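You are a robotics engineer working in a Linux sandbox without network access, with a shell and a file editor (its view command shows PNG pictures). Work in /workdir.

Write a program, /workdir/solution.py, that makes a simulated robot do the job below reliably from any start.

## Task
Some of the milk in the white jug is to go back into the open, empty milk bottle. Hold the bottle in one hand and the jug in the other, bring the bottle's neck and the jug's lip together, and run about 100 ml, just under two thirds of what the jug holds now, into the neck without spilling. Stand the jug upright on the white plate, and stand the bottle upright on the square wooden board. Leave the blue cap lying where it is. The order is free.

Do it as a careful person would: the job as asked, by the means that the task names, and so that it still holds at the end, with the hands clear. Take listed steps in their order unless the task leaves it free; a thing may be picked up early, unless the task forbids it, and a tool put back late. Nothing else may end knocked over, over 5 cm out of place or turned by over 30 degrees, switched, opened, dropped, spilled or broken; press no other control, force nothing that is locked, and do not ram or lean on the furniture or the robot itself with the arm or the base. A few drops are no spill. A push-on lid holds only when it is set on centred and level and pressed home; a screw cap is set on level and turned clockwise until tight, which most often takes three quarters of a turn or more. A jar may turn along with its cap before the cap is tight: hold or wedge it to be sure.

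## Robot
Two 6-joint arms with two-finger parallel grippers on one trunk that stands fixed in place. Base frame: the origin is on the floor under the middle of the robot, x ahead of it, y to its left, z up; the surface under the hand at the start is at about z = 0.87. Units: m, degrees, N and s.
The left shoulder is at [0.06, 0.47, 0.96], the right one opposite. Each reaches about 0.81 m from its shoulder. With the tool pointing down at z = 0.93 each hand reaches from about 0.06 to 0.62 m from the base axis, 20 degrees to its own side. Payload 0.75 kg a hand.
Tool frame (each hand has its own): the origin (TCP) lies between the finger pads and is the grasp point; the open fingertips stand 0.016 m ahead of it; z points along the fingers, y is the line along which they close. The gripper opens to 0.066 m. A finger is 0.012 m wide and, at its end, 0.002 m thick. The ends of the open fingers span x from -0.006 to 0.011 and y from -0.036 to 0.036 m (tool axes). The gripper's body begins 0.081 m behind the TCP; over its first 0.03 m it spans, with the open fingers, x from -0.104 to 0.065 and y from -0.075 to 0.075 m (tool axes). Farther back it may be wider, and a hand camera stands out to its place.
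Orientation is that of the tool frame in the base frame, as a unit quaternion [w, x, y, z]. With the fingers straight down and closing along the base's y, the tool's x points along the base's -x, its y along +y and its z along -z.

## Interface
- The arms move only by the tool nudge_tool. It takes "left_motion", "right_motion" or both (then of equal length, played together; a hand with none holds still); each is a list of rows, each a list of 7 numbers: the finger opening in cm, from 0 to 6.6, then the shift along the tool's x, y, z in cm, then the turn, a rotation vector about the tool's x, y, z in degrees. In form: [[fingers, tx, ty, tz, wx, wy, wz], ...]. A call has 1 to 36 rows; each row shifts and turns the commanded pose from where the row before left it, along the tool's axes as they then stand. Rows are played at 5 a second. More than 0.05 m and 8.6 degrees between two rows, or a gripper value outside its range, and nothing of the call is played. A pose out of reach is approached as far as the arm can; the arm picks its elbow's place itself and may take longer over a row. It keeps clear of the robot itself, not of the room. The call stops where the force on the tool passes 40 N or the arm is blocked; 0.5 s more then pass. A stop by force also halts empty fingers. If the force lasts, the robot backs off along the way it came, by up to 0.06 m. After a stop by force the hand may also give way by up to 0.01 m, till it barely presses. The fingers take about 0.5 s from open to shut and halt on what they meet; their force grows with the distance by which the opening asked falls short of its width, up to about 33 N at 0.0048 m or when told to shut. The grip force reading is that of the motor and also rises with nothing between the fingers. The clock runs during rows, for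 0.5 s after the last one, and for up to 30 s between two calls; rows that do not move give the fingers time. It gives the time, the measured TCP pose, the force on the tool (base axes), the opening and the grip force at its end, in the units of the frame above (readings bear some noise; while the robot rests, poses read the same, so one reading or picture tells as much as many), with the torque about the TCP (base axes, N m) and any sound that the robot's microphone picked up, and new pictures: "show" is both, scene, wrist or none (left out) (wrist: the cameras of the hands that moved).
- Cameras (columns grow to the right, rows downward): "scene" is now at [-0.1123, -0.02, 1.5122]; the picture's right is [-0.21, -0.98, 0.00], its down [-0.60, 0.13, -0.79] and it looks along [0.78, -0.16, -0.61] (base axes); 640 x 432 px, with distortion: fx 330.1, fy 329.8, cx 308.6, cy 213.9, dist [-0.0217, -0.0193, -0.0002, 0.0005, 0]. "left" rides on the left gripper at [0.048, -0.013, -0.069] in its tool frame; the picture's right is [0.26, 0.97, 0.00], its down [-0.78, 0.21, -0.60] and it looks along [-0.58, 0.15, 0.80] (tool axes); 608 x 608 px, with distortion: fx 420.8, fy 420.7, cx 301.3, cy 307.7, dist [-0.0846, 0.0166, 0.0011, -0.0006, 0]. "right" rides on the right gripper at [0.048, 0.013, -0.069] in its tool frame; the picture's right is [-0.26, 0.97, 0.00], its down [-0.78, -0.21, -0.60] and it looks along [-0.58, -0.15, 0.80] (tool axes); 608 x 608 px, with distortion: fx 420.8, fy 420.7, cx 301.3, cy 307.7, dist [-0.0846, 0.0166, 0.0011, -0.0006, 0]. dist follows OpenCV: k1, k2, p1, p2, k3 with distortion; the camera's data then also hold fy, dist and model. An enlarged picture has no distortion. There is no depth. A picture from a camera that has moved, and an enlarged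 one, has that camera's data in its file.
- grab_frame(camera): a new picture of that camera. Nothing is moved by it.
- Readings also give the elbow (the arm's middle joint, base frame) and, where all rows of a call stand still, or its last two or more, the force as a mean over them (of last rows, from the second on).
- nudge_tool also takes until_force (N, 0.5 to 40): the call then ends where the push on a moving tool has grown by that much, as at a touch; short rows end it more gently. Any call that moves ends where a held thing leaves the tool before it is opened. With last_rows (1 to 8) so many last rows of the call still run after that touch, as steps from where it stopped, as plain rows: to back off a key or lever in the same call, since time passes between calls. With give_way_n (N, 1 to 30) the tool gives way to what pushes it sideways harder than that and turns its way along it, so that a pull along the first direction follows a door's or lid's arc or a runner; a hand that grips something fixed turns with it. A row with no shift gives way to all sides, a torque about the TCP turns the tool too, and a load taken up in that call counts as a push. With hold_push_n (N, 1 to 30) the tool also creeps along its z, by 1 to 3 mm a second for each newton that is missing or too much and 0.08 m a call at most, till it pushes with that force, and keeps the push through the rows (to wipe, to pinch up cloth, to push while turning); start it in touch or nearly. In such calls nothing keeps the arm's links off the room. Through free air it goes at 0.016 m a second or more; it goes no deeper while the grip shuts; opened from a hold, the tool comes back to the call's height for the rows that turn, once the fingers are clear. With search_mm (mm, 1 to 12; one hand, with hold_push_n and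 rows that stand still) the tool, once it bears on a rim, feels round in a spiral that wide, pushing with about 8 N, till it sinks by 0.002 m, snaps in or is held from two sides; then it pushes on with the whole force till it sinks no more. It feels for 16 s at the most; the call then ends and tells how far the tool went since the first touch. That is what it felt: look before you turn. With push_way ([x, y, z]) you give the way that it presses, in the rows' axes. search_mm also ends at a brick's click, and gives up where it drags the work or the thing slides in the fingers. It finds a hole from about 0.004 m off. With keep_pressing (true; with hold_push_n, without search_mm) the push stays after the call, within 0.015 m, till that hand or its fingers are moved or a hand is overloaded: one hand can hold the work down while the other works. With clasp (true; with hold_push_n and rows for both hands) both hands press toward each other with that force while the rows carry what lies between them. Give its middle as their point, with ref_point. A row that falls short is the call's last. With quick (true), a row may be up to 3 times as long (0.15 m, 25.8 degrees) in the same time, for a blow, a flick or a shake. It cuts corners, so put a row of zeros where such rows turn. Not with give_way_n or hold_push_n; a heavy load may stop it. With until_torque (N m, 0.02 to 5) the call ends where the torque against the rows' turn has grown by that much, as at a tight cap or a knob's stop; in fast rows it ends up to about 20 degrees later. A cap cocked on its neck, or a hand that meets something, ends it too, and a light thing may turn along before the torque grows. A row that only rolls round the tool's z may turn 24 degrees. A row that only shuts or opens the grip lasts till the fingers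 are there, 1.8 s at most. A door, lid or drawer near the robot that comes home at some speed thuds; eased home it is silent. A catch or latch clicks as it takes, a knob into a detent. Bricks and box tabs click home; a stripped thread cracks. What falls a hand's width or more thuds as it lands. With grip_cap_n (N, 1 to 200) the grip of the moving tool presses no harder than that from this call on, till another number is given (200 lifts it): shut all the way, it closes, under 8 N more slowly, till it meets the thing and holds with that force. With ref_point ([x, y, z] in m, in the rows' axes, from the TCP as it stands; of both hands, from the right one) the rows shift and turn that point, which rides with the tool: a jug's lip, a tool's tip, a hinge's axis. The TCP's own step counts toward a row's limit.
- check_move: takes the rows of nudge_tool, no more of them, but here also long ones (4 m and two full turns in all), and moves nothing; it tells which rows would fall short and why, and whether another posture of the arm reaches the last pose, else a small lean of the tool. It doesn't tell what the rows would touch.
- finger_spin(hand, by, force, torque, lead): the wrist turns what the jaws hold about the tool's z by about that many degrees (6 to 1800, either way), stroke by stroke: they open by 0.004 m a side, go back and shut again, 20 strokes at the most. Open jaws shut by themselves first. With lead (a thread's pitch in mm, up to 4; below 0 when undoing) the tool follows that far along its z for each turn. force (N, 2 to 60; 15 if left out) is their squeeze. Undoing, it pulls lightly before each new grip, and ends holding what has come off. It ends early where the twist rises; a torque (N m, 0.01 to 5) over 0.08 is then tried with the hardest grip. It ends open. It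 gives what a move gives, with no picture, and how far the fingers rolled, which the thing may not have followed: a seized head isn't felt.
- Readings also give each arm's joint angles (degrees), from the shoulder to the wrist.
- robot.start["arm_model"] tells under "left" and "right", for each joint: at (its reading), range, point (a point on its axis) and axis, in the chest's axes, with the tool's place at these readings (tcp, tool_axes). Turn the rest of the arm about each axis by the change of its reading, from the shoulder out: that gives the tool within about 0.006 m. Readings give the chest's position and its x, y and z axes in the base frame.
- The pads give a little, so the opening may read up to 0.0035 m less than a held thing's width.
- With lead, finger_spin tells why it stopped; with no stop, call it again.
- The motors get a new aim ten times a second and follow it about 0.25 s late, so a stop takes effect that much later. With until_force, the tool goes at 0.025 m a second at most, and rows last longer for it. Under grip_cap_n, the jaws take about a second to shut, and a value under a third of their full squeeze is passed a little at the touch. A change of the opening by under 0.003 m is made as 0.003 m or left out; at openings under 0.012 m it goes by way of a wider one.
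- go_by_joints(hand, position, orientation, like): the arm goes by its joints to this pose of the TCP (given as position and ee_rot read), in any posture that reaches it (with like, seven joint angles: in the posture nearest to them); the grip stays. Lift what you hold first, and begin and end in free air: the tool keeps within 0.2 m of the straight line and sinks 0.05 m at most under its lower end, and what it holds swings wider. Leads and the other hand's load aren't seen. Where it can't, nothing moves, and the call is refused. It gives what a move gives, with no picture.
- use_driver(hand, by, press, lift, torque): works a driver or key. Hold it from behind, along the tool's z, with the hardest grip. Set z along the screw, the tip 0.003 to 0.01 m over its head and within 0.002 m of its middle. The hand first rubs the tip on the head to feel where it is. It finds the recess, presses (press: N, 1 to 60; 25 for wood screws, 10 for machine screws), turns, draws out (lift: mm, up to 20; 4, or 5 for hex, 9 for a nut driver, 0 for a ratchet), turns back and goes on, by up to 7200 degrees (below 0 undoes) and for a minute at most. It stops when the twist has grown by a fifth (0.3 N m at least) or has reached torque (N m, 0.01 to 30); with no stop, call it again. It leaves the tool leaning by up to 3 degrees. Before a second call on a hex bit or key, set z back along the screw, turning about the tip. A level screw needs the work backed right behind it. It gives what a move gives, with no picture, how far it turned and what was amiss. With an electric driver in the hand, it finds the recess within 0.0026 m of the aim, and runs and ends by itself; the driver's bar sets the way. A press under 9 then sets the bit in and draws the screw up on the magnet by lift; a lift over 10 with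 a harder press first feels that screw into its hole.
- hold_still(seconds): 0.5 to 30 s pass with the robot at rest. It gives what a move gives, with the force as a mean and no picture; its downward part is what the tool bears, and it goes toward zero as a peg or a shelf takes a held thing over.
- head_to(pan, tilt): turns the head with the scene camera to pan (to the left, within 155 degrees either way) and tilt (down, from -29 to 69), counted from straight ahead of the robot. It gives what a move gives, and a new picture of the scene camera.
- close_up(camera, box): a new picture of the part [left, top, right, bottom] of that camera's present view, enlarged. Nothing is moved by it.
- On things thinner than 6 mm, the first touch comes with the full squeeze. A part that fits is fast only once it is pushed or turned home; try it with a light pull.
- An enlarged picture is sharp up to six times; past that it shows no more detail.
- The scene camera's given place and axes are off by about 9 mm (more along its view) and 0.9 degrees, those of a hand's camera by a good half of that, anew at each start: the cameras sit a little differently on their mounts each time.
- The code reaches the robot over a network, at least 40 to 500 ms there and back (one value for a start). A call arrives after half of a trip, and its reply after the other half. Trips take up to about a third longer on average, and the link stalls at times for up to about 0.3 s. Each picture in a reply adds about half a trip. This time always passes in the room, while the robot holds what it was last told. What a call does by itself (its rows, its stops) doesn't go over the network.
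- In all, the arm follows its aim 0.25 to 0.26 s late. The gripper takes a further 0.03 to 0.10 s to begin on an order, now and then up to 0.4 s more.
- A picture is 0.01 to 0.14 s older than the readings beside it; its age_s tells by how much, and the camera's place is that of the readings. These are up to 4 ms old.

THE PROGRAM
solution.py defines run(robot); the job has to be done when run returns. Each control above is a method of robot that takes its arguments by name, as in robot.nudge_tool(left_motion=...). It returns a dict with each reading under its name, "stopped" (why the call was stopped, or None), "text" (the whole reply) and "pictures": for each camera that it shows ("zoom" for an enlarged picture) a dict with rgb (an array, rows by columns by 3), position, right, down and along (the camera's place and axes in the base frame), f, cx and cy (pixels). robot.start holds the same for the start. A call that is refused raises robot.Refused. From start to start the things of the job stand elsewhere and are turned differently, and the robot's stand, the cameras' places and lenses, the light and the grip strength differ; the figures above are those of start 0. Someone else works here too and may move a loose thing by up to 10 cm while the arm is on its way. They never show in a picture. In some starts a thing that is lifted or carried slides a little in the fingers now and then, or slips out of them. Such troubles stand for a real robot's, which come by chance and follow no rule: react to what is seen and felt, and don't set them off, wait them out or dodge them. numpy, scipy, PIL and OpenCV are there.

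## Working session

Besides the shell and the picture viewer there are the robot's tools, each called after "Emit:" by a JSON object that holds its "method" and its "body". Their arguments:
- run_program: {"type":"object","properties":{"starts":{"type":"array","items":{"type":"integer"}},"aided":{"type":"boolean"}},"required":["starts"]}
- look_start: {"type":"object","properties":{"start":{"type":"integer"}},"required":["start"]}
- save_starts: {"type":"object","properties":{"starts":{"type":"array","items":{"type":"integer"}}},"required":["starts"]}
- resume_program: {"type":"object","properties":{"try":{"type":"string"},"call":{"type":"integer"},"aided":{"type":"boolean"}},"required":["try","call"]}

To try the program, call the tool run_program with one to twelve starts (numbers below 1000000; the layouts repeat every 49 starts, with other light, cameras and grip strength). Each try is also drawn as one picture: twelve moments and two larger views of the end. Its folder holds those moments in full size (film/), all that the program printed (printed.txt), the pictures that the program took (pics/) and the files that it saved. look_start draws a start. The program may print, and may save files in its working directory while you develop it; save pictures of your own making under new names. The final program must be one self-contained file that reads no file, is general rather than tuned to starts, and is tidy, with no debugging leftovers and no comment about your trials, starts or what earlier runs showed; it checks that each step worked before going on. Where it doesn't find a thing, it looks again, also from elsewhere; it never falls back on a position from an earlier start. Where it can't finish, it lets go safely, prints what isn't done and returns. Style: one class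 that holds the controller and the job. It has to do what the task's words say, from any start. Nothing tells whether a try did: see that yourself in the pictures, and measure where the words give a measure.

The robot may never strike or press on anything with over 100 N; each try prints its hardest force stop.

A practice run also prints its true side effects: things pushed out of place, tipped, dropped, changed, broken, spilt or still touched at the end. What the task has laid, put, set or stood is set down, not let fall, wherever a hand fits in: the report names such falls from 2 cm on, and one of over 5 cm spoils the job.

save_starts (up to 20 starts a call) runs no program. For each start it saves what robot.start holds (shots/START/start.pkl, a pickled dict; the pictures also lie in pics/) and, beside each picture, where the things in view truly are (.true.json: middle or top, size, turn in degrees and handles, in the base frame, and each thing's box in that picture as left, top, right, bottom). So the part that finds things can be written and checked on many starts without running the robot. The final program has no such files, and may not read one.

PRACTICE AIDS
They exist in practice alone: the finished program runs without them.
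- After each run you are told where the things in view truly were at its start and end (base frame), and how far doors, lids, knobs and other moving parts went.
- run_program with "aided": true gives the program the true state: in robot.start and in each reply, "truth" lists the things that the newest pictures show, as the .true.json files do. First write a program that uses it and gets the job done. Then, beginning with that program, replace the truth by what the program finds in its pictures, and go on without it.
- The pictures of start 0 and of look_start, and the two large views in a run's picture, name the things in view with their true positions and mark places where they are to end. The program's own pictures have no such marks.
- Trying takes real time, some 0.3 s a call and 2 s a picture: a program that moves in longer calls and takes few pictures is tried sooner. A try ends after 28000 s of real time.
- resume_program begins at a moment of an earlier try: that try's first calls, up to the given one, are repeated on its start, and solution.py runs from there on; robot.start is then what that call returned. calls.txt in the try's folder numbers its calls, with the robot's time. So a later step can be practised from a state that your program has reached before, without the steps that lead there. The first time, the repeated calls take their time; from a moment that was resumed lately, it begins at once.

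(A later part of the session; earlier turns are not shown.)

```bash
cd /workdir; sed -n 800,1200p job.py; cat dev/run.py
```

```text
        if learn and not stopped:
            error = np.clip(path[-1] - self.exact_joints(hand), -1, 1) * np.abs(way) * [0.7, 1, 0.7, 0.5, 0.5, 0.5]
            share = 0.5 * ((way * arm["way"] < 0) & (np.abs(path[-1] - start).max() < 6))
            arm["band"] = np.clip(arm["band"] + share * error * way, 0.3 * DEAD_BAND, 2 * DEAD_BAND)
            arm["sag"] = np.clip(arm["sag"] + (1 - share) * error, -3, 3)
            arm["way"] = np.where(way != 0, way, arm["way"])
        return stopped

    def exact_joints(self, hand):
        """The joint readings, refined by the finer reading of the tool's place."""
        q = self.joints(hand)
        p, _, J = self.forward(hand, q)
        J = J[:3]
        return q + np.degrees(J.T @ np.linalg.solve(J @ J.T + 1e-3 * np.eye(3), self.pose(hand)[0] - p))

    def straight(self, hand, q, p, R, step=0.03, angle=7, about=(0, 0, 0)):
        """Joint angles that take the tool's point `about` along a line to the pose; None if out of reach."""
        p0, R0, _ = self.forward(hand, q)
        spin, a, b = rotvec(R0.T @ R), p0 + R0 @ about, p + R @ about
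        count = int(max(np.linalg.norm(p - p0) / step, np.degrees(np.linalg.norm(spin)) / angle)) + 1
        path = []
        for t in np.arange(1, count + 1) / count:
            Q = R0 @ matrix(spin * t)
            q, short = self.inverse(hand, a + (b - a) * t - Q @ about, Q, q)
            if short > 0.004:
                return None
            path.append(q)
        return path

    def go(self, hand, p, R, within=None, **pace):
        """Move in a straight line, and correct what is left over `within`."""
        for _ in range(4):
            path = self.straight(hand, self.exact_joints(hand), p, R, **pace)
            if path is None:
                raise RuntimeError("the %s hand cannot reach %s" % (hand, np.round(p, 2)))
            stopped = self.follow(hand, path)
            if stopped:
                raise RuntimeError("the %s hand was stopped: %s" % (hand, stopped))
            if within is None or np.linalg.norm(self.pose(hand)[0] - p) < within:
                return

    def swing(self, hand, goal):
        """Move by the joints, through free air."""
        q = self.exact_joints(hand)
        count = int(np.abs((goal - q) * [2.5, 2.5, 2, 1, 1, 1]).max() / 7) + 1
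        stopped = self.follow(hand, list(np.linspace(q, goal, count + 1)[1:]))
        if stopped:
            raise RuntimeError("the %s hand was stopped: %s" % (hand, stopped))

    def grip(self, hand, opening, rows=4, **options):
        """Set the fingers (cm) with the joints' springs relaxed, so that the arm does not creep."""
        self.opening[hand] = opening
        return self.play(hand, [self.exact_joints(hand) + self.arm[hand]["sag"]] * rows, **options)

    # ------------------------------------------------------------------- cameras

    @staticmethod
    def view(picture):
        axes = np.column_stack([picture["right"], picture["down"], picture["along"]])
        u, _, vt = np.linalg.svd(axes)
        return dict(picture, eye=np.array(picture["position"], float), axes=u @ vt,
                    log=np.log(picture["rgb"].astype(np.float32) + 6))

    def hand_view(self, hand, picture):
        """A hand camera's picture with its calibrated place, and with the fingers masked."""
        (p, R), (eye, axes) = self.pose(hand), self.mount[hand]
        view = dict(self.view(picture), eye=p + R @ eye, axes=R @ axes)
        view["hidden"] = np.zeros(view["log"].shape[:2], np.uint8)
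        half = self.state[hand + "_width"] / 2
        for side in (-1, 1):
            corners = np.array([(0.009, half + 0.003, 0.016), (0.009, half, 0.016), (-0.002, half, 0.016),
                                (0.015, half + 0.015, -0.015), (-0.012, half + 0.003, -0.015)]) * [1, side, 1]
            uv = self.project(view, p + corners @ R.T)
            uv[3:] += 9 * (uv[3:] - uv[[0, 2]])
            cv2.fillConvexPoly(view["hidden"], cv2.convexHull(np.clip(uv, -9000, 9000).astype(np.int32)), 1)
        view["hidden"] = cv2.dilate(view["hidden"], np.ones((9, 9), np.uint8))
        return view

    def look(self, hand):
        return self.hand_view(hand, self.call("grab_frame", camera=hand)["pictures"][hand])

    def zoom(self, camera, view, point, half):
        """An enlarged picture that reaches `half` metres to either side of a point."""
        rows, columns = view["log"].shape[:2]
        size = np.array([columns, rows])
        reach = np.minimum(half * view["f"] / np.linalg.norm(point - view["eye"]) * size / columns, size / 2)
        middle = np.clip(self.project(view, point), reach, size - reach)
        box = [int(round(x)) for x in (*(middle - reach), *(middle + reach))]
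        picture = self.call("close_up", camera=camera, box=box)["pictures"]["zoom"]
        return dict(self.view(picture), eye=view["eye"], axes=view["axes"])

    @staticmethod
    def project(view, points):
        d = (np.asarray(points) - view["eye"]) @ view["axes"]
        x, y = (d[..., k] / np.maximum(d[..., 2], 1e-3) for k in (0, 1))
        if view.get("dist") is not None:
            k1, k2, p1, p2 = view["dist"][:4]
            r2 = np.minimum(x * x + y * y, 1.8)
            s = 1 + k1 * r2 + k2 * r2 ** 2
            x, y = x * s + 2 * p1 * x * y + p2 * (r2 + 2 * x * x), y * s + p1 * (r2 + 2 * y * y) + 2 * p2 * x * y
        return np.stack([view["cx"] + view["f"] * x, view["cy"] + view.get("fy", view["f"]) * y], -1)

    @staticmethod
    def sample(image, pixels):
        flat = pixels.astype(np.float32).reshape(-1, 2)
        block = np.resize(flat, (len(flat) // 1024 + 1, 1024, 2))
        values = cv2.remap(image, block, None, cv2.INTER_LINEAR, borderMode=cv2.BORDER_REPLICATE)
        return values.reshape(-1, *image.shape[2:])[:len(flat)].reshape(pixels.shape[:-1] + image.shape[2:])

    def calibrate_camera(self, hand, picture):
        """Where the camera truly sits on the hand, from where it sees the open fingertips."""
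        (p, R), view = self.pose(hand), self.view(picture)
        view.update(eye=R.T @ (view["eye"] - p), axes=R.T @ view["axes"])
        half, edges = self.state[hand + "_width"] / 2, []
        for side in (-1, 1):
            for a, b, count in (((0.0129, half + 0.0105, -0.005), (0.0089, half + 0.0031, 0.0135), 14),
                                ((0.0072, half, 0.015), (0.0004, half, 0.015), 10),
                                ((-0.0015, half + 0.0001, 0.0135), (-0.0117, half + 0.0029, -0.015), 14)):
                ends = np.array([a, b]) * [1, side, 1]
                edges.append(line(*ends[::side], count))
        P, T = joined(edges)
        outward = 0.0015 * unit(np.cross(P - view["eye"], T))
        bright = cv2.GaussianBlur(view["log"].max(2), (0, 0), 2)
        bright = np.minimum(bright, np.percentile(bright, 70) - 0.4)
        rng, best, spread = np.random.default_rng(0), np.zeros(3), np.eye(3) * 0.005 ** 2
        for _ in range(8):
            shifts = np.vstack([best, rng.multivariate_normal(best, spread, 4000)])
            out, inside = (self.sample(bright, self.project(view, P + k * outward - shifts[:, None])) for k in (1, -1))
            merit = np.tanh((out - inside) / 0.4).mean(1) - 0.002 * ((shifts / 0.004) ** 2).sum(1)
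            elite = shifts[np.argsort(-merit)[:40]]
            best, spread = elite[0], np.cov(elite.T) + 0.1 * spread
        view["eye"] = view["eye"] + best
        at, axes, _ = self.fit(view, lambda eye: (P, T), np.zeros(3), np.eye(3), 0.004, 0.3, pivot=view["eye"], reach=15)
        return axes.T @ (view["eye"] - at), axes.T @ view["axes"]

    # ------------------------------------------------------------ outline fitting

    def edge_table(self, view, P, T, reach):
        """The edges that cross each point of an outline within `reach` pixels: where they lie and what they are worth."""
        uv = self.project(view, P)
        along = unit(self.project(view, P + 1e-4 * T) - uv)
        across = np.c_[along[:, 1], -along[:, 0]]
        offsets = np.arange(-reach, reach + 1e-6, 0.5)
        grid = uv[:, None] + offsets[:, None] * across[:, None]
        shades = np.mean([self.sample(view["log"], grid + k * along[:, None]) for k in range(-3, 4)], 0)
        strength = 2 * np.linalg.norm(gaussian_filter1d(shades, 2, axis=1, order=1, mode="nearest"), axis=2)
        seen = self.in_sight(view, grid)
        before, middle, after = strength[:, :-2], strength[:, 1:-1], strength[:, 2:]
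        places = offsets[1:-1] + 0.25 * (before - after) / np.minimum(before - 2 * middle + after, -1e-9)
        worth = ((middle >= before) & (middle > after) & seen[:, 1:-1]) * (middle / (middle + 0.03)) ** 2
        return uv, across, places, worth, seen[:, len(offsets) // 2]

    def align(self, view, model, reach, rng, x):
        """Move the parameters x, each of unit spread, till model(x, x_seen) lies on the picture's edges."""
        count = len(x)
        while True:
            x0, blur = x, max(1.0, reach / 20)
            P, T = model(x0, x0)
            uv, across, places, worth, seen = self.edge_table(view, P, T, reach)
            if seen.sum() < 20:
                return x, 0.0
            J = 1e3 * np.column_stack([((self.project(view, model(x0 + 1e-3 * e, x0)[0]) - uv) * across).sum(1)
                                       for e in np.eye(count)])
            rows, step = np.arange(len(P)), np.zeros(count)
            if reach > 3:
                spread = np.linalg.inv(np.eye(count) + J[seen].T @ J[seen] / seen.sum() / (reach / 3) ** 2)
                for width in blur * np.geomspace(2, 1, 7):
                    merit = gaussian_filter1d(maximum_filter1d(worth, int(2 * width) | 1), width, mode="constant")
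                    merit[:, [0, -1]] = 0
                    steps = step + rng.standard_normal((1200, count)) @ np.linalg.cholesky(spread).T
                    steps[0] = step
                    cells = np.clip(np.rint((steps @ J.T + reach) * 2 - 1), 0, worth.shape[1] - 1).astype(int)
                    total = merit[rows, cells].sum(1) - 0.3 * ((steps + x0) ** 2).sum(1)
                    elite = steps[np.argsort(-total)[:30]]
                    step, spread = elite[:6].mean(0), np.cov(elite.T) + 0.1 * spread
            for _ in range(6):
                weights = worth / (1 + ((places - (J @ step)[:, None]) / blur) ** 2) ** 2
                nearest = weights.argmax(1)
                w = weights[rows, nearest]
                pull = J.T @ (w * np.where(w > 0, places[rows, nearest], 0)) / blur ** 2
                step = np.linalg.solve(J.T @ (J * w[:, None]) / blur ** 2 + np.eye(count), pull - x0)
            x = x0 + step
            if reach <= 3:
                return x, w[seen].mean()
            reach = 3 if reach < 9 else round(reach / 2.5)

    def fit(self, view, outline, p, R, shift, lean, spin=0.0, pivot=None, reach=40, tries=1, good=1.0):
        """The pose near (p, R) at which a thing's outline lies on the picture's edges, and how well (0 to 1).

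        shift (m), lean (degrees, about the pivot) and spin (about its own axis) say how far off (p, R) may be.
        """
        pivot = p if pivot is None else pivot
        spread = np.r_[np.ones(3) * shift, np.radians([lean, lean, lean, spin])]
        shapes = {}

        def place(x):
            Q = matrix((x * spread)[3:6])
            return pivot + Q @ (p - pivot) + (x * spread)[:3], Q @ R @ matrix(UP * x[6] * spread[6])

        def model(x, x_seen):
            if x_seen.tobytes() not in shapes:
                at, axes = place(x_seen)
                shapes[x_seen.tobytes()] = outline(axes.T @ (view["eye"] - at))
            (P, T), (at, axes) = shapes[x_seen.tobytes()], place(x)
            return at + P @ axes.T, T @ axes.T

        rng, best = np.random.default_rng(0), (-np.inf, None, 0.0)
        for attempt in range(tries):
            x, score = self.align(view, model, round(reach), rng, rng.standard_normal(7) * (0.7 if attempt else 0))
            best = max(best, (score - 0.002 * x @ x, x, score), key=lambda entry: entry[0])
            if best[0] > good:
                break
        return (*place(best[1]), best[2])

    @staticmethod
    def body_outline(eye):
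        """The edges of the jug's body as seen from `eye`; the origin is the middle of the rim."""
        toward, distance = np.arctan2(eye[1], eye[0]), np.hypot(eye[0], eye[1])
        angles, parts = np.linspace(0, 2 * np.pi, 72, endpoint=False), []
        outward = distance * np.cos(angles - toward) - JUG_RADIUS
        outer, inner = 1.5 * eye[2] + 1.2 * outward > 0, 1.5 * eye[2] - 1.2 * outward > 0
        clear = (outward > 0) | (eye[2] > 0.004)
        parts.append(arc(JUG_RADIUS, -0.0012, angles[(outer | (outward > 0)) & clear]))
        parts.append(arc(JUG_RADIUS - 0.0015, 0, angles[(outer | inner) & clear]))
        parts.append(arc(JUG_RADIUS - 0.003, -0.0012, angles[inner & (eye[2] > 0.004)]))
        if distance > 1.1 * JUG_RADIUS:
            half = np.arccos(JUG_RADIUS / distance)
            parts.append(arc(0.0471, -0.129, toward + np.linspace(0.3 - half, half - 0.3, 30)))
            for side in (-half, half):
                out = heading(np.degrees(toward + side))
                parts.append(line(0.0499 * out - 0.007 * UP, 0.0484 * out - 0.117 * UP, 25))
        return joined(parts)

    @staticmethod
    def handle_outline(eye):
        """The edges of the jug's handle, which lies along x, as far as the body does not cover them."""
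        corners, parts = np.insert(JUG_HANDLE, 1, 0, axis=1), []
        lengths = np.r_[0, np.cumsum(np.linalg.norm(np.diff(corners, axis=0), axis=1))]
        stations = np.linspace(0.008, lengths[-1] - 0.008, 24)
        behind, middle, ahead = (np.column_stack([np.interp(stations + d, lengths, c) for c in corners.T])
                                 for d in (-0.004, 0, 0.004))
        along = unit(ahead - behind)
        for side in (-1, 1):
            edge = middle + side * BAR_RADIUS * unit(np.cross(along, eye - middle))
            sight = edge + np.linspace(0, 0.2, 40)[:, None, None] * unit(eye - edge)
            covered = (np.hypot(sight[..., 0], sight[..., 1]) < JUG_RADIUS + 0.002) & (np.abs(sight[..., 2] + 0.065) < 0.067)
            seen = ~covered.any(0) & (np.abs((along * unit(eye - middle)).sum(1)) < 0.85)
            parts.append((edge[seen], along[seen]))
        return joined(parts)

    def jug_outline(self, eye):
        return joined([self.body_outline(eye), self.handle_outline(eye)])

    @staticmethod
    def plate_outline(eye):
        return arc(PLATE_RADIUS, 0, np.linspace(0, 2 * np.pi, 100, endpoint=False))

    @staticmethod
    def board_outline(eye):
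        """The board's upper face, whose middle is the origin, and the lower edges that face the eye."""
        parts = []
        for yaw in range(0, 360, 90):
            middle, along = BOARD_SIDE / 2 * heading(yaw), 0.07 * heading(yaw + 90)
            for drop in (0, BOARD_HEIGHT)[:1 + int(heading(yaw) @ eye > 0.15)]:
                parts.append(line(middle - along - drop * UP, middle + along - drop * UP, 18))
        return joined(parts)

    @staticmethod
    def neck_outline(eye):
        """The bottle's mouth, which is the origin, and the sides of the neck below it."""
        toward, half = yaw_of(eye), np.degrees(np.arccos(min(NECK_RADIUS / np.hypot(eye[0], eye[1]), 1)))
        sides = [NECK_RADIUS * heading(toward + side) for side in (-half, half)]
        return joined([arc(NECK_RADIUS, 0, np.linspace(0, 2 * np.pi, 64, endpoint=False))]
                      + [line(s - 0.002 * UP, s - 0.012 * UP, 6) for s in sides])

    def tilted_outline(self, eye):
        """The jug's edges with the dry side of its floor, as far as that shows through the mouth."""
        P, T = arc(JUG_FLOOR, -JUG_DEPTH, np.radians(np.linspace(-60, 60, 40)))
        in_mouth = P + (eye - P) * JUG_DEPTH / max(eye[2] + JUG_DEPTH, 1e-6)
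        seen = (np.hypot(in_mouth[:, 0], in_mouth[:, 1]) < JUG_BORE - 0.002) & (eye[2] > 0)
        return joined([self.jug_outline(eye), (P[seen], T[seen])])


def run(robot):
    MilkPourer(robot).run()
import sys; sys.path.insert(0,'/workdir'); sys.path.insert(0,'/workdir/dev')
from util import draw
import pickle, numpy as np, cv2, traceback
import job; from job import *
np.set_printoptions(precision=4,suppress=True,linewidth=200)
NAMES=dict(jug='plastic water jug',bottle='milk bottle',plate='side plate',board='veneered panel')
class D(MilkPourer):
    "debug: trace.txt gets everything, stdout only what the job prints"
    quiet=True; dry=False
    def __init__(s,robot):
        s.n=0; s.truth={}; s.f=open('trace.txt','w'); s.k=0; s.see(robot.start); s.views=[]; s.log=[robot.start]
        super().__init__(robot); s.quiet=False
    def t(s,*a): print('%3d %5.1f'%(s.n,s.state['time']),*a,file=s.f,flush=True)
    def see(s,r):
        for t in r.get('truth',[]) or []: s.truth[t['name']]=t
    def tr(s,k):
        t=s.truth.get(NAMES[k]); return '' if t is None else 'T %s %s %s'%(t['centre'],t['yaw'],t['tilt'])
    def call(s,c,**k):
        r=super().call(c,**k); s.n+=1; s.see(r); s.log.append(r)
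        for l in r.get('text','').split('\n'):
            if 'out of reach' in l or 'sound' in l or 'clear of' in l: s.t('   !',l[:200]); print('   !',s.n,l[:120])
        if r.get('stopped'): s.t('   ! STOP',r['stopped']); print('   ! STOP',s.n,r['stopped'][:150])
        if c=='nudge_tool':
            h='left' if 'left_motion' in k else 'right'; s.t('    mv',h[0],len(k[h+'_motion']),r[h+'_position'],np.round(s.joints(h)).astype(int),'w',r[h+'_width'],'F',r[h+'_wrist_force'])
        return r
    def fit(s,v,o,p,R,*a,**k):
        out=super().fit(v,o,p,R,*a,**k)
        if not s.quiet:
            name=o.__name__.replace('_outline',''); P=out[0]+o(out[1].T@(v['eye']-out[0]))[0]@out[1].T; who=sys._getframe(1).f_code.co_name
            im=draw(v,P); cv2.putText(im,'%d %s %.2f'%(s.n,name,out[2]),(5,22),0,0.7,(255,255,0),2); cv2.imwrite('f%03d_%03d_%s.jpg'%(s.k,s.n,name),im[...,::-1],[1,80])
            s.views.append((s.k,s.n,name,who,dict({k:x for k,x in v.items() if k not in('log','rgb','hidden')},**({'mask':cv2.imencode('.png',v['hidden'])[1]} if 'hidden' in v else {})),p,R,a,k,out,s.state['left_width'],s.state['right_width']))
            s.t('  fit%d'%s.k,who,name,'%.2f'%out[2],out[0],'d',np.round(1000*(out[0]-p),1),'tilt %.1f yaw %.0f'%(tilt_of(out[1]),yaw_of(out[1][:,0])),s.tr(dict(neck='bottle',body='jug',tilted='jug').get(name,name))); s.k+=1
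        return out
    def milk_edge(s,v,p,R):
        e=super().milk_edge(v,p,R); s.t('  edge %.1f sharp %.3f V %.1f'%(1000*e[0],e[1],s.volume(e[0],tilt_of(R)))); return e
    def track_lip(s,w):
        r=super().track_lip(w); s.t('  lip',r,np.round(1000*turn(UP,-POUR_YAW)@(s.lowest(*s.held('right'))-s.held('left')[0]),1),'tilt %.1f'%tilt_of(s.held('right')[1])); return r
    def run_out(s,a,b):
        s.t('run_out',a,b)
        if s.dry:
            for short,spare,widths in ((8,0.006,(0.005,)),(5,0.002,(0.003,0.006))):
                s.lip_over_neck(a-short,spare,step=0.005,angle=1.5); s.track_lip(widths)
            s.lip_over_neck(60,0.008,step=0.005,angle=2); print('full %.0f'%s.full); s.full+=100; return
        return super().run_out(a,b)
for name in 'recover withdraw take_jug turn_jug jug_aside stand_jug take_bottle stand_bottle pour gauge find give_up'.split():
    def wrapf(name):
        def f(s,*a):
            s.t(name,*[x for x in a if isinstance(x,str)])
            try: return getattr(MilkPourer,name)(s,*a)
            except RuntimeError as e: s.t('  EXC',name,e); raise
        return f
    setattr(D,name,wrapf(name))
class Replay:
    "answers the first calls from a recorded try, the later ones from the robot"
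    def __init__(s,robot,run,n):
        s.robot=robot; s.log=pickle.load(open('/workdir/runs/%s/log.pkl'%run,'rb'))[:n+1]; s.start=s.log.pop(0); s.Refused=robot.Refused
    def __getattr__(s,c): return lambda **k: s.log.pop(0) if s.log else getattr(s.robot,c)(**k)
def go(robot,dry=False,replay=None,cls=None):
    D.dry=dry; d=(cls or D)(Replay(robot,*replay) if replay else robot)
    try: d.run()
    finally: pickle.dump(d.views,open('views.pkl','wb')); pickle.dump(d.log,open('log.pkl','wb'))
```

```bash
cd /workdir; ls runs | tail -5; ls runs/023_start0 | head -100; sed -n '/take_bottle/,$p' runs/023_start0/trace.txt | cut -c1-220 | head -90
```

```text
020_start32
021_start32
022_start0
023_start0
024_start0
calls.txt
f000_002_body.jpg
f001_002_body.jpg
f002_002_jug.jpg
f003_004_neck.jpg
f004_006_body.jpg
f005_006_jug.jpg
f006_008_body.jpg
f007_022_body.jpg
f008_022_body.jpg
f009_022_jug.jpg
f010_025_body.jpg
f011_025_jug.jpg
f012_027_jug.jpg
f013_031_jug.jpg
f014_033_neck.jpg
f015_036_neck.jpg
f016_038_neck.jpg
f017_040_neck.jpg
f018_043_neck.jpg
f019_046_jug.jpg
f020_050_neck.jpg
f021_050_neck.jpg
f022_054_jug.jpg
f023_057_tilted.jpg
f024_060_tilted.jpg
f025_062_neck.jpg
f026_062_neck.jpg
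f027_062_jug.jpg
f028_064_neck.jpg
f029_064_neck.jpg
f030_064_jug.jpg
f031_068_tilted.jpg
f032_071_tilted.jpg
f033_076_jug.jpg
f034_078_board.jpg
f035_079_board.jpg
f036_080_board.jpg
f037_082_board.jpg
f038_083_board.jpg
f039_084_board.jpg
f040_086_board.jpg
f041_087_board.jpg
f042_088_board.jpg
f043_091_jug.jpg
f044_093_board.jpg
f045_094_board.jpg
f046_095_board.jpg
f047_097_board.jpg
f048_098_board.jpg
f049_099_board.jpg
f050_101_board.jpg
f051_102_board.jpg
f052_103_board.jpg
f053_106_jug.jpg
f054_108_board.jpg
f055_109_board.jpg
f056_110_board.jpg
f057_112_board.jpg
f058_113_board.jpg
f059_114_board.jpg
f060_116_board.jpg
f061_117_board.jpg
f062_118_board.jpg
f063_121_jug.jpg
f064_123_board.jpg
f065_124_board.jpg
f066_125_board.jpg
f067_127_board.jpg
f068_128_board.jpg
f069_129_board.jpg
f070_131_board.jpg
f071_132_board.jpg
f072_133_board.jpg
f073_136_jug.jpg
f074_138_board.jpg
f075_139_board.jpg
f076_140_board.jpg
f077_142_board.jpg
f078_143_board.jpg
f079_144_board.jpg
f080_146_board.jpg
f081_147_board.jpg
f082_148_board.jpg
f083_151_jug.jpg
f084_153_board.jpg
f085_154_board.jpg
f086_155_board.jpg
f087_157_board.jpg
f088_158_board.jpg
f089_159_board.jpg
f090_161_board.jpg
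f091_162_board.jpg
f092_163_board.jpg
f093_166_jug.jpg
f094_168_board.jpg
f095_169_board.jpg
f096_170_board.jpg
f097_172_board.jpg
f098_173_board.jpg
 31  38.7 take_bottle
 31  38.7 find bottle
 33  38.7   fit14 find neck 0.72 [0.4822 0.0068 1.1098] d [ 2.2 -1.2 -0.2] tilt 0.2 yaw -180 T [0.485, -0.002, 0.991] 132.0 0
 34  47.6     mv l 36 [0.4291, 0.1223, 1.2017] [  57   -1   88  -57   48 -100] w 0.0659 F [-4.4, 6.5, -2.5]
 35  49.1     mv l 5 [0.3881, 0.0534, 1.2083] [  64    1   88  -64   40 -111] w 0.0659 F [-5.0, 10.1, -3.5]
 36  49.1   fit15 sight neck 0.61 [0.4876 0.0086 1.096 ] d [  5.3   1.8 -13.8] tilt 2.2 yaw 1 T [0.485, -0.002, 0.991] 132.0 0
 37  50.7     mv l 4 [0.4296, 0.039, 1.1076] [ 60  10  97 -89  31 -82] w 0.0659 F [0.0, -3.6, 5.1]
 38  50.7   fit16 sight neck 0.68 [0.4937 0.0149 1.1022] d [6.2 6.3 6.2] tilt 2.6 yaw 2 T [0.485, -0.002, 0.991] 132.0 0
 39  52.0     mv l 2 [0.4647, 0.0297, 1.1033] [ 56  14  90 -80  27 -91] w 0.0659 F [-11.1, 13.7, -2.4]
 40  52.0   fit17 sight neck 0.69 [0.4938 0.013  1.1043] d [ 0.  -1.8  2.2] tilt 2.6 yaw -0 T [0.485, -0.002, 0.991] 132.0 0
 41  53.2     mv l 3 [0.4875, 0.0173, 1.0939] [ 54  19  85 -80  25 -91] w 0.0659 F [-12.7, 14.0, -1.6]
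 42  55.1     mv l 6 [0.4878, 0.0166, 1.0947] [ 54  19  85 -80  25 -91] w 0.0401 F [0.0, -2.2, 0.0]
 43  55.1   fit18 sight neck 0.74 [0.495  0.014  1.1055] d [1.2 1.  1.2] tilt 3.0 yaw 0 T [0.486, -0.001, 0.992] 132.0 0
 43  55.1 jug_aside
 44  56.8     mv r 5 [0.4211, -0.3233, 1.0121] [  -4   -4  130   84   60 -117] w 0.008 F [1.3, 1.3, -13.0]
 45  58.6     mv r 6 [0.4949, -0.3546, 1.0053] [  -9   14  107   75   73 -113] w 0.008 F [-12.7, 4.2, -3.4]
 46  58.6   fit19 watch_jug jug 0.67 [ 0.4151 -0.3169  1.0494] d [ 7.4 21.8 -9.7] tilt 1.7 yaw -20 T [0.431, -0.332, 0.985] -14.0 2
 47  60.1     mv l 4 [0.4769, 0.0264, 1.1252] [  55   15   85  -71   26 -100] w 0.0346 F [7.0, -7.2, -5.8]
 48  62.3     mv l 8 [0.3845, -0.0949, 1.1269] [  68   24   70  -63   31 -110] w 0.0346 F [-6.2, 20.7, -6.3]
 49  63.0     mv l 1 [0.3846, -0.0951, 1.1271] [  68   24   70  -63   31 -110] w 0.0346 F [-3.1, 10.5, -7.0]
 50  63.0   fit20 track_neck neck 0.24 [ 0.3912 -0.0996  1.1392] d [ 0.5 -0.5  1.1] tilt 0.6 yaw -11 T [0.385, -0.114, 1.011] 124.0 0
 50  63.0   fit21 track_neck neck 0.32 [ 0.3892 -0.0937  1.1384] d [-1.4  5.4  0.3] tilt 5.2 yaw -12 T [0.385, -0.114, 1.011] 124.0 0
 51  65.2     mv r 6 [0.5545, -0.3299, 1.0969] [ -6  26  71  70  89 -91] w 0.008 F [-18.9, 2.1, -6.4]
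 52  67.8     mv r 10 [0.5683, -0.2217, 1.2164] [  8  24  52  64  74 -91] w 0.007 F [-18.9, -4.2, -11.1]
 53  69.9     mv r 8 [0.5485, -0.1387, 1.2374] [ 20  21  54  59  60 -99] w 0.007 F [27.2, 7.6, 9.2]
 54  69.9   fit22 watch_jug jug 0.66 [ 0.4563 -0.1183  1.2082] d [  2.7  -1.9 -11.2] tilt 42.9 yaw -9 T [0.513, -0.139, 1.173] -1.0 43
 54  69.9 gauge
 55  72.5     mv r 9 [0.5047, -0.1286, 1.2635] [  22   12   65   64   55 -115] w 0.007 F [22.0, 8.0, 7.6]
 57  73.6   fit23 watch_jug tilted 0.58 [ 0.4169 -0.1146  1.2154] d [-2.6 -2.1 -2.5] tilt 55.0 yaw -17 T [0.481, -0.129, 1.194] 3.0 55
 57  73.6   edge 15.0 sharp 0.024 V 174.0
 58  75.1     mv r 4 [0.5107, -0.1182, 1.2623] [  23   18   53   56   62 -105] w 0.007 F [-19.4, -7.7, -16.2]
 60  76.3   fit24 watch_jug tilted 0.62 [ 0.4234 -0.1114  1.2182] d [3.  0.2 1.8] tilt 52.9 yaw -5 T [0.486, -0.127, 1.194] 11.0 53
 60  76.3   edge 17.0 sharp 0.025 V 173.8
 60  76.3 run_out 69.18839283054315 79.0444801205429
 61  78.7     mv r 7 [0.4809, -0.1155, 1.264] [  26    9   67   58   54 -117] w 0.007 F [21.2, 8.4, 7.5]
 62  78.7   fit25 track_neck neck 0.23 [ 0.3908 -0.0993  1.1416] d [-0.1 -0.2  0.5] tilt 1.1 yaw -11 T [0.386, -0.115, 1.014] 124.0 0
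 62  78.7   fit26 track_neck neck 0.25 [ 0.392  -0.1044  1.1409] d [ 1.1 -5.3 -0.2] tilt 0.9 yaw -11 T [0.386, -0.115, 1.014] 124.0 0
 62  78.7   fit27 track_lip jug 0.59 [ 0.4068 -0.1051  1.2055] d [-6.8 -3.7  0.2] tilt 61.4 yaw -9 T [0.464, -0.123, 1.193] 12.0 62
 62  78.7   lip True [ 6.6  4.6 21.9] tilt 61.2
 63  80.2     mv r 3 [0.4806, -0.1105, 1.2653] [  26    9   67   58   52 -120] w 0.007 F [20.3, 8.6, 8.8]
 64  80.2   fit28 track_neck neck 0.20 [ 0.3908 -0.0991  1.1413] d [-0.3  0.2  0.1] tilt 0.3 yaw -11 T [0.386, -0.115, 1.014] 124.0 0
 64  80.2   fit29 track_neck neck 0.27 [ 0.3923 -0.1046  1.1411] d [ 1.3 -5.3 -0.1] tilt 1.0 yaw -11 T [0.386, -0.115, 1.014] 124.0 0
 64  80.2   fit30 track_lip jug 0.57 [ 0.4085 -0.1001  1.2033] d [-1.   0.9 -0. ] tilt 64.3 yaw -8 T [0.467, -0.118, 1.194] 14.0 64
 64  80.2   lip True [ 3.6 -0.7 18.4] tilt 63.9
 65  81.5     mv r 2 [0.4882, -0.1135, 1.2676] [  25   11   63   58   55 -115] w 0.007 F [-16.3, -7.2, -13.6]
 65  81.5 gauge
 66  82.9     mv r 4 [0.5143, -0.116, 1.2627] [  23   18   54   58   60 -108] w 0.007 F [-19.8, -6.7, -14.9]
 68  84.0   fit31 watch_jug tilted 0.58 [ 0.4284 -0.108   1.2159] d [ 6.4  5.  -1.4] tilt 54.5 yaw -7 T [0.492, -0.123, 1.194] 9.0 55
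 68  84.0   edge 15.6 sharp 0.026 V 174.7
 69  85.2     mv r 2 [0.5101, -0.1218, 1.2615] [  23   16   57   58   60 -108] w 0.007 F [23.0, 10.0, 10.0]
 71  86.3   fit32 watch_jug tilted 0.62 [ 0.4223 -0.1129  1.2159] d [-0.2 -0.2  0.1] tilt 53.0 yaw -12 T [0.485, -0.128, 1.192] 8.0 53
 71  86.3   edge 17.0 sharp 0.033 V 174.0
 71  86.3 jug_aside
 72  87.5     mv r 2 [0.517, -0.1194, 1.2623] [  22   20   49   56   65 -104] w 0.007 F [-21.1, -7.4, -16.9]
 73  90.0     mv r 8 [0.5738, -0.208, 1.2358] [  9  41  18  65  88 -80] w 0.007 F [-14.4, -1.5, -8.3]
 74  92.5     mv r 10 [0.5611, -0.3297, 1.1148] [ -6  25  72  73  86 -92] w 0.007 F [2.6, 0.8, 1.2]
 75  94.7     mv r 8 [0.5024, -0.3582, 1.029] [ -11   20   97   74   85 -112] w 0.007 F [16.5, -3.1, -6.2]
 76  94.7   fit33 watch_jug jug 0.67 [ 0.4207 -0.3304  1.0707] d [11.9  6.2  6.6] tilt 4.5 yaw -19 T [0.437, -0.347, 1.006] -9.0 5
 76  94.7 stand_bottle
 76  94.7 find board
 78  94.7   fit34 find board 0.25 [0.728  0.1264 0.8822] d [-4.   6.4 -5.8] tilt 0.3 yaw 0 T [0.473, 0.248, 0.879] -70.0 0
 79  94.7   fit35 find board 0.27 [0.7676 0.1254 0.886 ] d [-0.4  5.4 -2. ] tilt 0.3 yaw 0 T [0.473, 0.248, 0.879] -70.0 0
 80  94.7   fit36 find board 0.28 [0.686  0.1259 0.8833] d [-6.   5.9 -4.7] tilt 0.4 yaw 0 T [0.473, 0.248, 0.879] -70.0 0
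 82  97.2   fit37 find board 0.25 [0.5919 0.3763 0.8873] d [-0.1 -3.7 -0.7] tilt 0.2 yaw 18 T [0.473, 0.248, 0.879] -70.0 0
 83  97.2   fit38 find board 0.16 [ 0.7465 -0.2985  0.8895] d [-1.5 -2.5  1.5] tilt 0.1 yaw 55 T [0.473, 0.248, 0.879] -70.0 0
 84  97.2   fit39 find board 0.21 [0.7346 0.4264 0.8845] d [-1.4  2.4 -3.5] tilt 0.1 yaw 10 T [0.473, 0.248, 0.879] -70.0 0
 86  99.8   fit40 find board 0.27 [0.72   0.1243 0.8877] d [ 0.  -3.7 -0.3] tilt 0.3 yaw 0 T [0.473, 0.248, 0.879] -70.0 0
 87  99.8   fit41 find board 0.30 [0.6908 0.1262 0.8819] d [-1.2 -1.8 -6.1] tilt 0.3 yaw 0 T [0.473, 0.248, 0.879] -70.0 0
 88  99.8   fit42 find board 0.27 [0.7542 0.1219 0.895 ] d [ 6.2 -6.1  7. ] tilt 0.1 yaw 90 T [0.473, 0.248, 0.879] -70.0 0
 89 102.1   EXC find the board is not to be seen
 89 102.1   EXC stand_bottle the board is not to be seen
 89 102.1 recover
 89 102.1 jug_aside
 90 103.1     mv r 2 [0.4895, -0.3603, 1.0195] [ -12   20  102   77   87 -117] w 0.007 F [0.9, 1.1, 2.7]
 91 103.1   fit43 watch_jug jug 0.67 [ 0.4074 -0.3371  1.063 ] d [ 0.2 -1.3 -0.1] tilt 0.3 yaw -18 T [0.424, -0.348, 0.998] -8.0 0
 91 103.1 stand_bottle
 91 103.1 find board
 93 103.1   fit44 find board 0.24 [0.7231 0.1256 0.8849] d [-4.9  5.6 -3.1] tilt 0.2 yaw 0 T [0.473, 0.248, 0.879] -70.0 0
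 94 103.1   fit45 find board 0.28 [0.6861 0.1259 0.8835] d [-5.9  5.9 -4.5] tilt 0.3 yaw 0 T [0.473, 0.248, 0.879] -70.0 0
 95 103.1   fit46 find board 0.13 [0.7936 0.1248 0.8881] d [-2.4  4.8  0.1] tilt 0.2 yaw 0 T [0.473, 0.248, 0.879] -70.0 0
 97 105.8   fit47 find board 0.24 [0.7203 0.1258 0.8845] d [-3.7  1.8 -3.5] tilt 0.3 yaw 0 T [0.473, 0.248, 0.879] -70.0 0
 98 105.8   fit48 find board 0.26 [0.5915 0.3772 0.8868] d [-0.5 -2.8 -1.2] tilt 0.3 yaw 18 T [0.473, 0.248, 0.879] -70.0 0
 99 105.8   fit49 find board 0.16 [ 0.7509 -0.2971  0.887 ] d [-1.1 -1.1 -1. ] tilt 0.3 yaw 55 T [0.473, 0.248, 0.879] -70.0 0
101 108.3   fit50 find board 0.26 [0.7222 0.1251 0.8859] d [-1.8 -2.9 -2.1] tilt 0.4 yaw 0 T [0.473, 0.248, 0.879] -70.0 0
102 108.3   fit51 find board 0.30 [0.6874 0.1256 0.8832] d [-4.6 -2.4 -4.8] tilt 0.4 yaw 0 T [0.473, 0.248, 0.879] -70.0 0
103 108.3   fit52 find board 0.26 [0.7873 0.1294 0.874 ] d [ -8.7   1.4 -14. ] tilt 0.2 yaw 0 T [0.473, 0.248, 0.879] -70.0 0
104 110.7   EXC find the board is not to be seen
104 110.7   EXC stand_bottle the board is not to be seen
104 110.7 recover
104 110.7 jug_aside
```

```bash
cd /workdir; cat solution.py; cat runs/024_start0/printed.txt | head -40; cat dev/util.py; cat dev/mont.py; cat dev/bench.py; nproc
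```

```text
import numpy as np
def run(robot):
    P=lambda r:print(r['time'],r['left_position'],r['left_width'],r['left_gripper_force'],[t['centre'] for t in r.get('truth',[]) if t['name']=='milk bottle'])
    P(robot.start)
    P(robot.nudge_tool(left_motion=[[0,0,0,0,0,0,0]]*2,show='wrist'))
    P(robot.nudge_tool(left_motion=[[0,0,0,0,0,0,0]]*5,show='wrist'))
    for k in range(4): P(robot.nudge_tool(left_motion=[[0,0.5,0,-0.15,0,0,0]]*2,show='wrist'))
    P(robot.nudge_tool(left_motion=[[0,0,0,0,0,0,0]]*10,show='wrist'))
55.1 [0.4879, 0.0166, 1.095] 0.0401 15.0 [[0.486, -0.001, 0.992]]
56.1 [0.4879, 0.0166, 1.0952] 0.0395 14.6 [[0.486, -0.001, 0.992]]
57.7 [0.4878, 0.0166, 1.0954] 0.0393 13.6 [[0.485, -0.001, 0.992]]
59.2 [0.4871, 0.0157, 1.0966] 0.0376 13.5 [[0.485, -0.001, 0.992]]
60.8 [0.4878, 0.0163, 1.1001] 0.0346 14.5 [[0.486, 0.0, 0.993]]
61.8 [0.4882, 0.0155, 1.1058] 0.0346 14.6 [[0.486, 0.001, 0.998]]
62.8 [0.4893, 0.0147, 1.1151] 0.0346 14.1 [[0.487, 0.0, 1.008]]
65.3 [0.4894, 0.0147, 1.1169] 0.0346 14.4 [[0.487, 0.0, 1.01]]
import sys; sys.path.insert(0,'/workdir'); sys.path.insert(0,'/workdir/dev')
import pickle, json, time, glob, numpy as np, cv2
from PIL import Image
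from core import *
np.set_printoptions(precision=4,suppress=True,linewidth=200)
def draw(v,P,img=None,col=(0,255,0)):
    img=v['rgb'].copy() if img is None else img
    if 'hidden' in v and img is not None: img[cv2.morphologyEx(v['hidden'],cv2.MORPH_GRADIENT,np.ones((2,2)))>0]=(0,0,255)
    for u in Core.project(v,P).reshape(-1,2):
        if np.abs(u).max()<5000: cv2.circle(img,tuple(int(round(a*8)) for a in u),7,col,-1,cv2.LINE_AA,3)
    return img
def over(v,o,p,R,**k): return draw(v,p+o(R.T@(v['eye']-p))[0]@R.T,**k)
def sheet(ims,cols,sc=1,out='/workdir/dev/v.png'):
    ims=[cv2.resize(i,None,fx=sc,fy=sc,interpolation=cv2.INTER_AREA) for i in ims]; h=max(i.shape[0] for i in ims); w=max(i.shape[1] for i in ims)
    M=np.zeros((h*((len(ims)+cols-1)//cols),w*cols,3),np.uint8)
    for k,i in enumerate(ims): M[k//cols*h:k//cols*h+i.shape[0],k%cols*w:k%cols*w+i.shape[1]]=i
    Image.fromarray(M).save(out)
def truth(s): return {t['name']:t for t in json.load(open(f'/workdir/shots/{s%49}/pics/000_scene.true.json'))['things']}
def jugpose(J): R=turn(UP,J['yaw'])@turn([0,1,0],-J['tilt']); return np.array(J['centre'])+R@[-0.0184,0,0.065],R
def plot(x,ys,w=400,h=260,title='',grid=5):
    im=np.full((h,w,3),255,np.uint8); ys=np.atleast_2d(ys); lo,hi=ys.min(),ys.max()+1e-9
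    X=lambda a:((np.asarray(a)-x[0])/(x[-1]-x[0])*(w-1))
    for g in np.arange(np.ceil(x[0]/grid)*grid,x[-1],grid):
        cv2.line(im,(int(X(g)),0),(int(X(g)),h),(220,220,220)); 
        if round(g/grid)%2==0: cv2.putText(im,'%g'%g,(int(X(g))-8,h-3),0,0.35,(0,0,0))
    for y,col in zip(ys,[(220,0,0),(0,150,0),(0,0,220),(0,0,0),(200,0,200)]*9):
        cv2.polylines(im,[np.c_[X(x),(h-15)-(y-lo)/(hi-lo)*(h-30)].round().astype(np.int32)],False,col,1,cv2.LINE_AA)
    cv2.putText(im,'%s  %.2f..%.2f'%(title,lo,hi),(3,12),0,0.45,(0,0,0)); return im
import sys
from PIL import Image, ImageDraw
# usage: mont.py out cols scale files...
out,cols,sc=sys.argv[1],int(sys.argv[2]),float(sys.argv[3]); fs=sys.argv[4:]
ims=[Image.open(f).convert('RGB') for f in fs]
ims=[i.resize((int(i.width*sc),int(i.height*sc)),Image.LANCZOS) for i in ims]
w=max(i.width for i in ims);h=max(i.height for i in ims)
M=Image.new('RGB',(w*cols,h*((len(ims)+cols-1)//cols)))
for k,(i,f) in enumerate(zip(ims,fs)):
    ImageDraw.Draw(i).text((3,3),f.split('/')[-1],fill='yellow')
    M.paste(i,((k%cols)*w,(k//cols)*h))
M.save(out)
"offline benchmark of job.fit on recorded views"
import sys; sys.path.insert(0,'/workdir'); sys.path.insert(0,'/workdir/dev')
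import pickle,glob,os,time,numpy as np,cv2
from PIL import Image
from util import draw,sheet,over
from job import *
np.set_printoptions(precision=4,suppress=True,linewidth=200)
c=MilkPourer.__new__(MilkPourer)
def picture(run,n):
    m=sum(l.split()[3] in('grab_frame','close_up','head_to') for l in open(run+'/calls.txt').readlines()[:n] if len(l.split())>3)
    f=sorted(glob.glob(run+'/pics/*.png'))[2+m]; return np.array(Image.open(f).convert('RGB')),f.split('_')[-1][:-4]
def load(run,pick=lambda e:True):
    "yields dict per recorded fit"
    run='/workdir/runs/'+run if '/' not in run else run
    for k,n,name,who,v,p,R,a,kw,out,*w in pickle.load(open(run+'/views.pkl','rb')):
        e=dict(run=run.split('/')[-1],k=k,n=n,name=name,who=who,p=p,R=R,a=a,kw=kw,out=out)
        if not pick(e): continue
        rgb,cam=picture(run,n); v=dict(v,rgb=rgb,log=np.log(rgb.astype(np.float32)+6))
        if 'mask' in v: v['hidden']=cv2.imdecode(v['mask'],0)
        e.update(v=v,cam=cam,o=getattr(c,name+'_outline')); yield e
def old(run):
    run='/workdir/runs/'+run; log=pickle.load(open(run+'/log.pkl','rb')); S=pickle.load(open('/workdir/dev/state.pkl','rb'))
    for n,name,v,P,p,R,a,kw,out in pickle.load(open(run+'/fits.pkl','rb')):
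        cam,pic=list(log[n]['pictures'].items())[0]; v=dict(v,rgb=pic['rgb'],log=np.log(pic['rgb'].astype(np.float32)+6))
        if cam!='zoom':
            c.state=[r for r in log[:n+1] if 'left_position' in r][-1]; hp,hR=c.pose(cam); c.mount={cam:(hR.T@(v['eye']-hp),hR.T@v['axes'])}; v=c.hand_view(cam,pic)
        yield dict(run=run.split('/')[-1],k=n,n=n,name=name,who='',p=p,R=R,a=a,kw=kw,out=out,v=v,cam=cam,o=getattr(c,name+'_outline'))
if __name__=='__main__':
    B=[e for e in old('016_start32') if e['out'][2]>0.44 and e['n'] not in (34,32)]+[e for e in old('020_start32') if e['n'] in (6,14,26)]
    for e in load('022_start0',lambda e:e['k'] in (44,46,3)): B.append(e)
    for e in B:
        v=e['v']; d=np.linalg.norm(e['out'][0]-v['eye']); z=e['cam']=='zoom'
        e['sig']=(0.008,2,2,50) if z else (0.01,3,2,100) if d>0.15 else (0.005,2,1.5,70)
    pickle.dump(B if 0 else [{k:x for k,x in e.items() if k!='o'} for e in B],open('/workdir/dev/bench.pkl','wb')); print(len(B))
2
```

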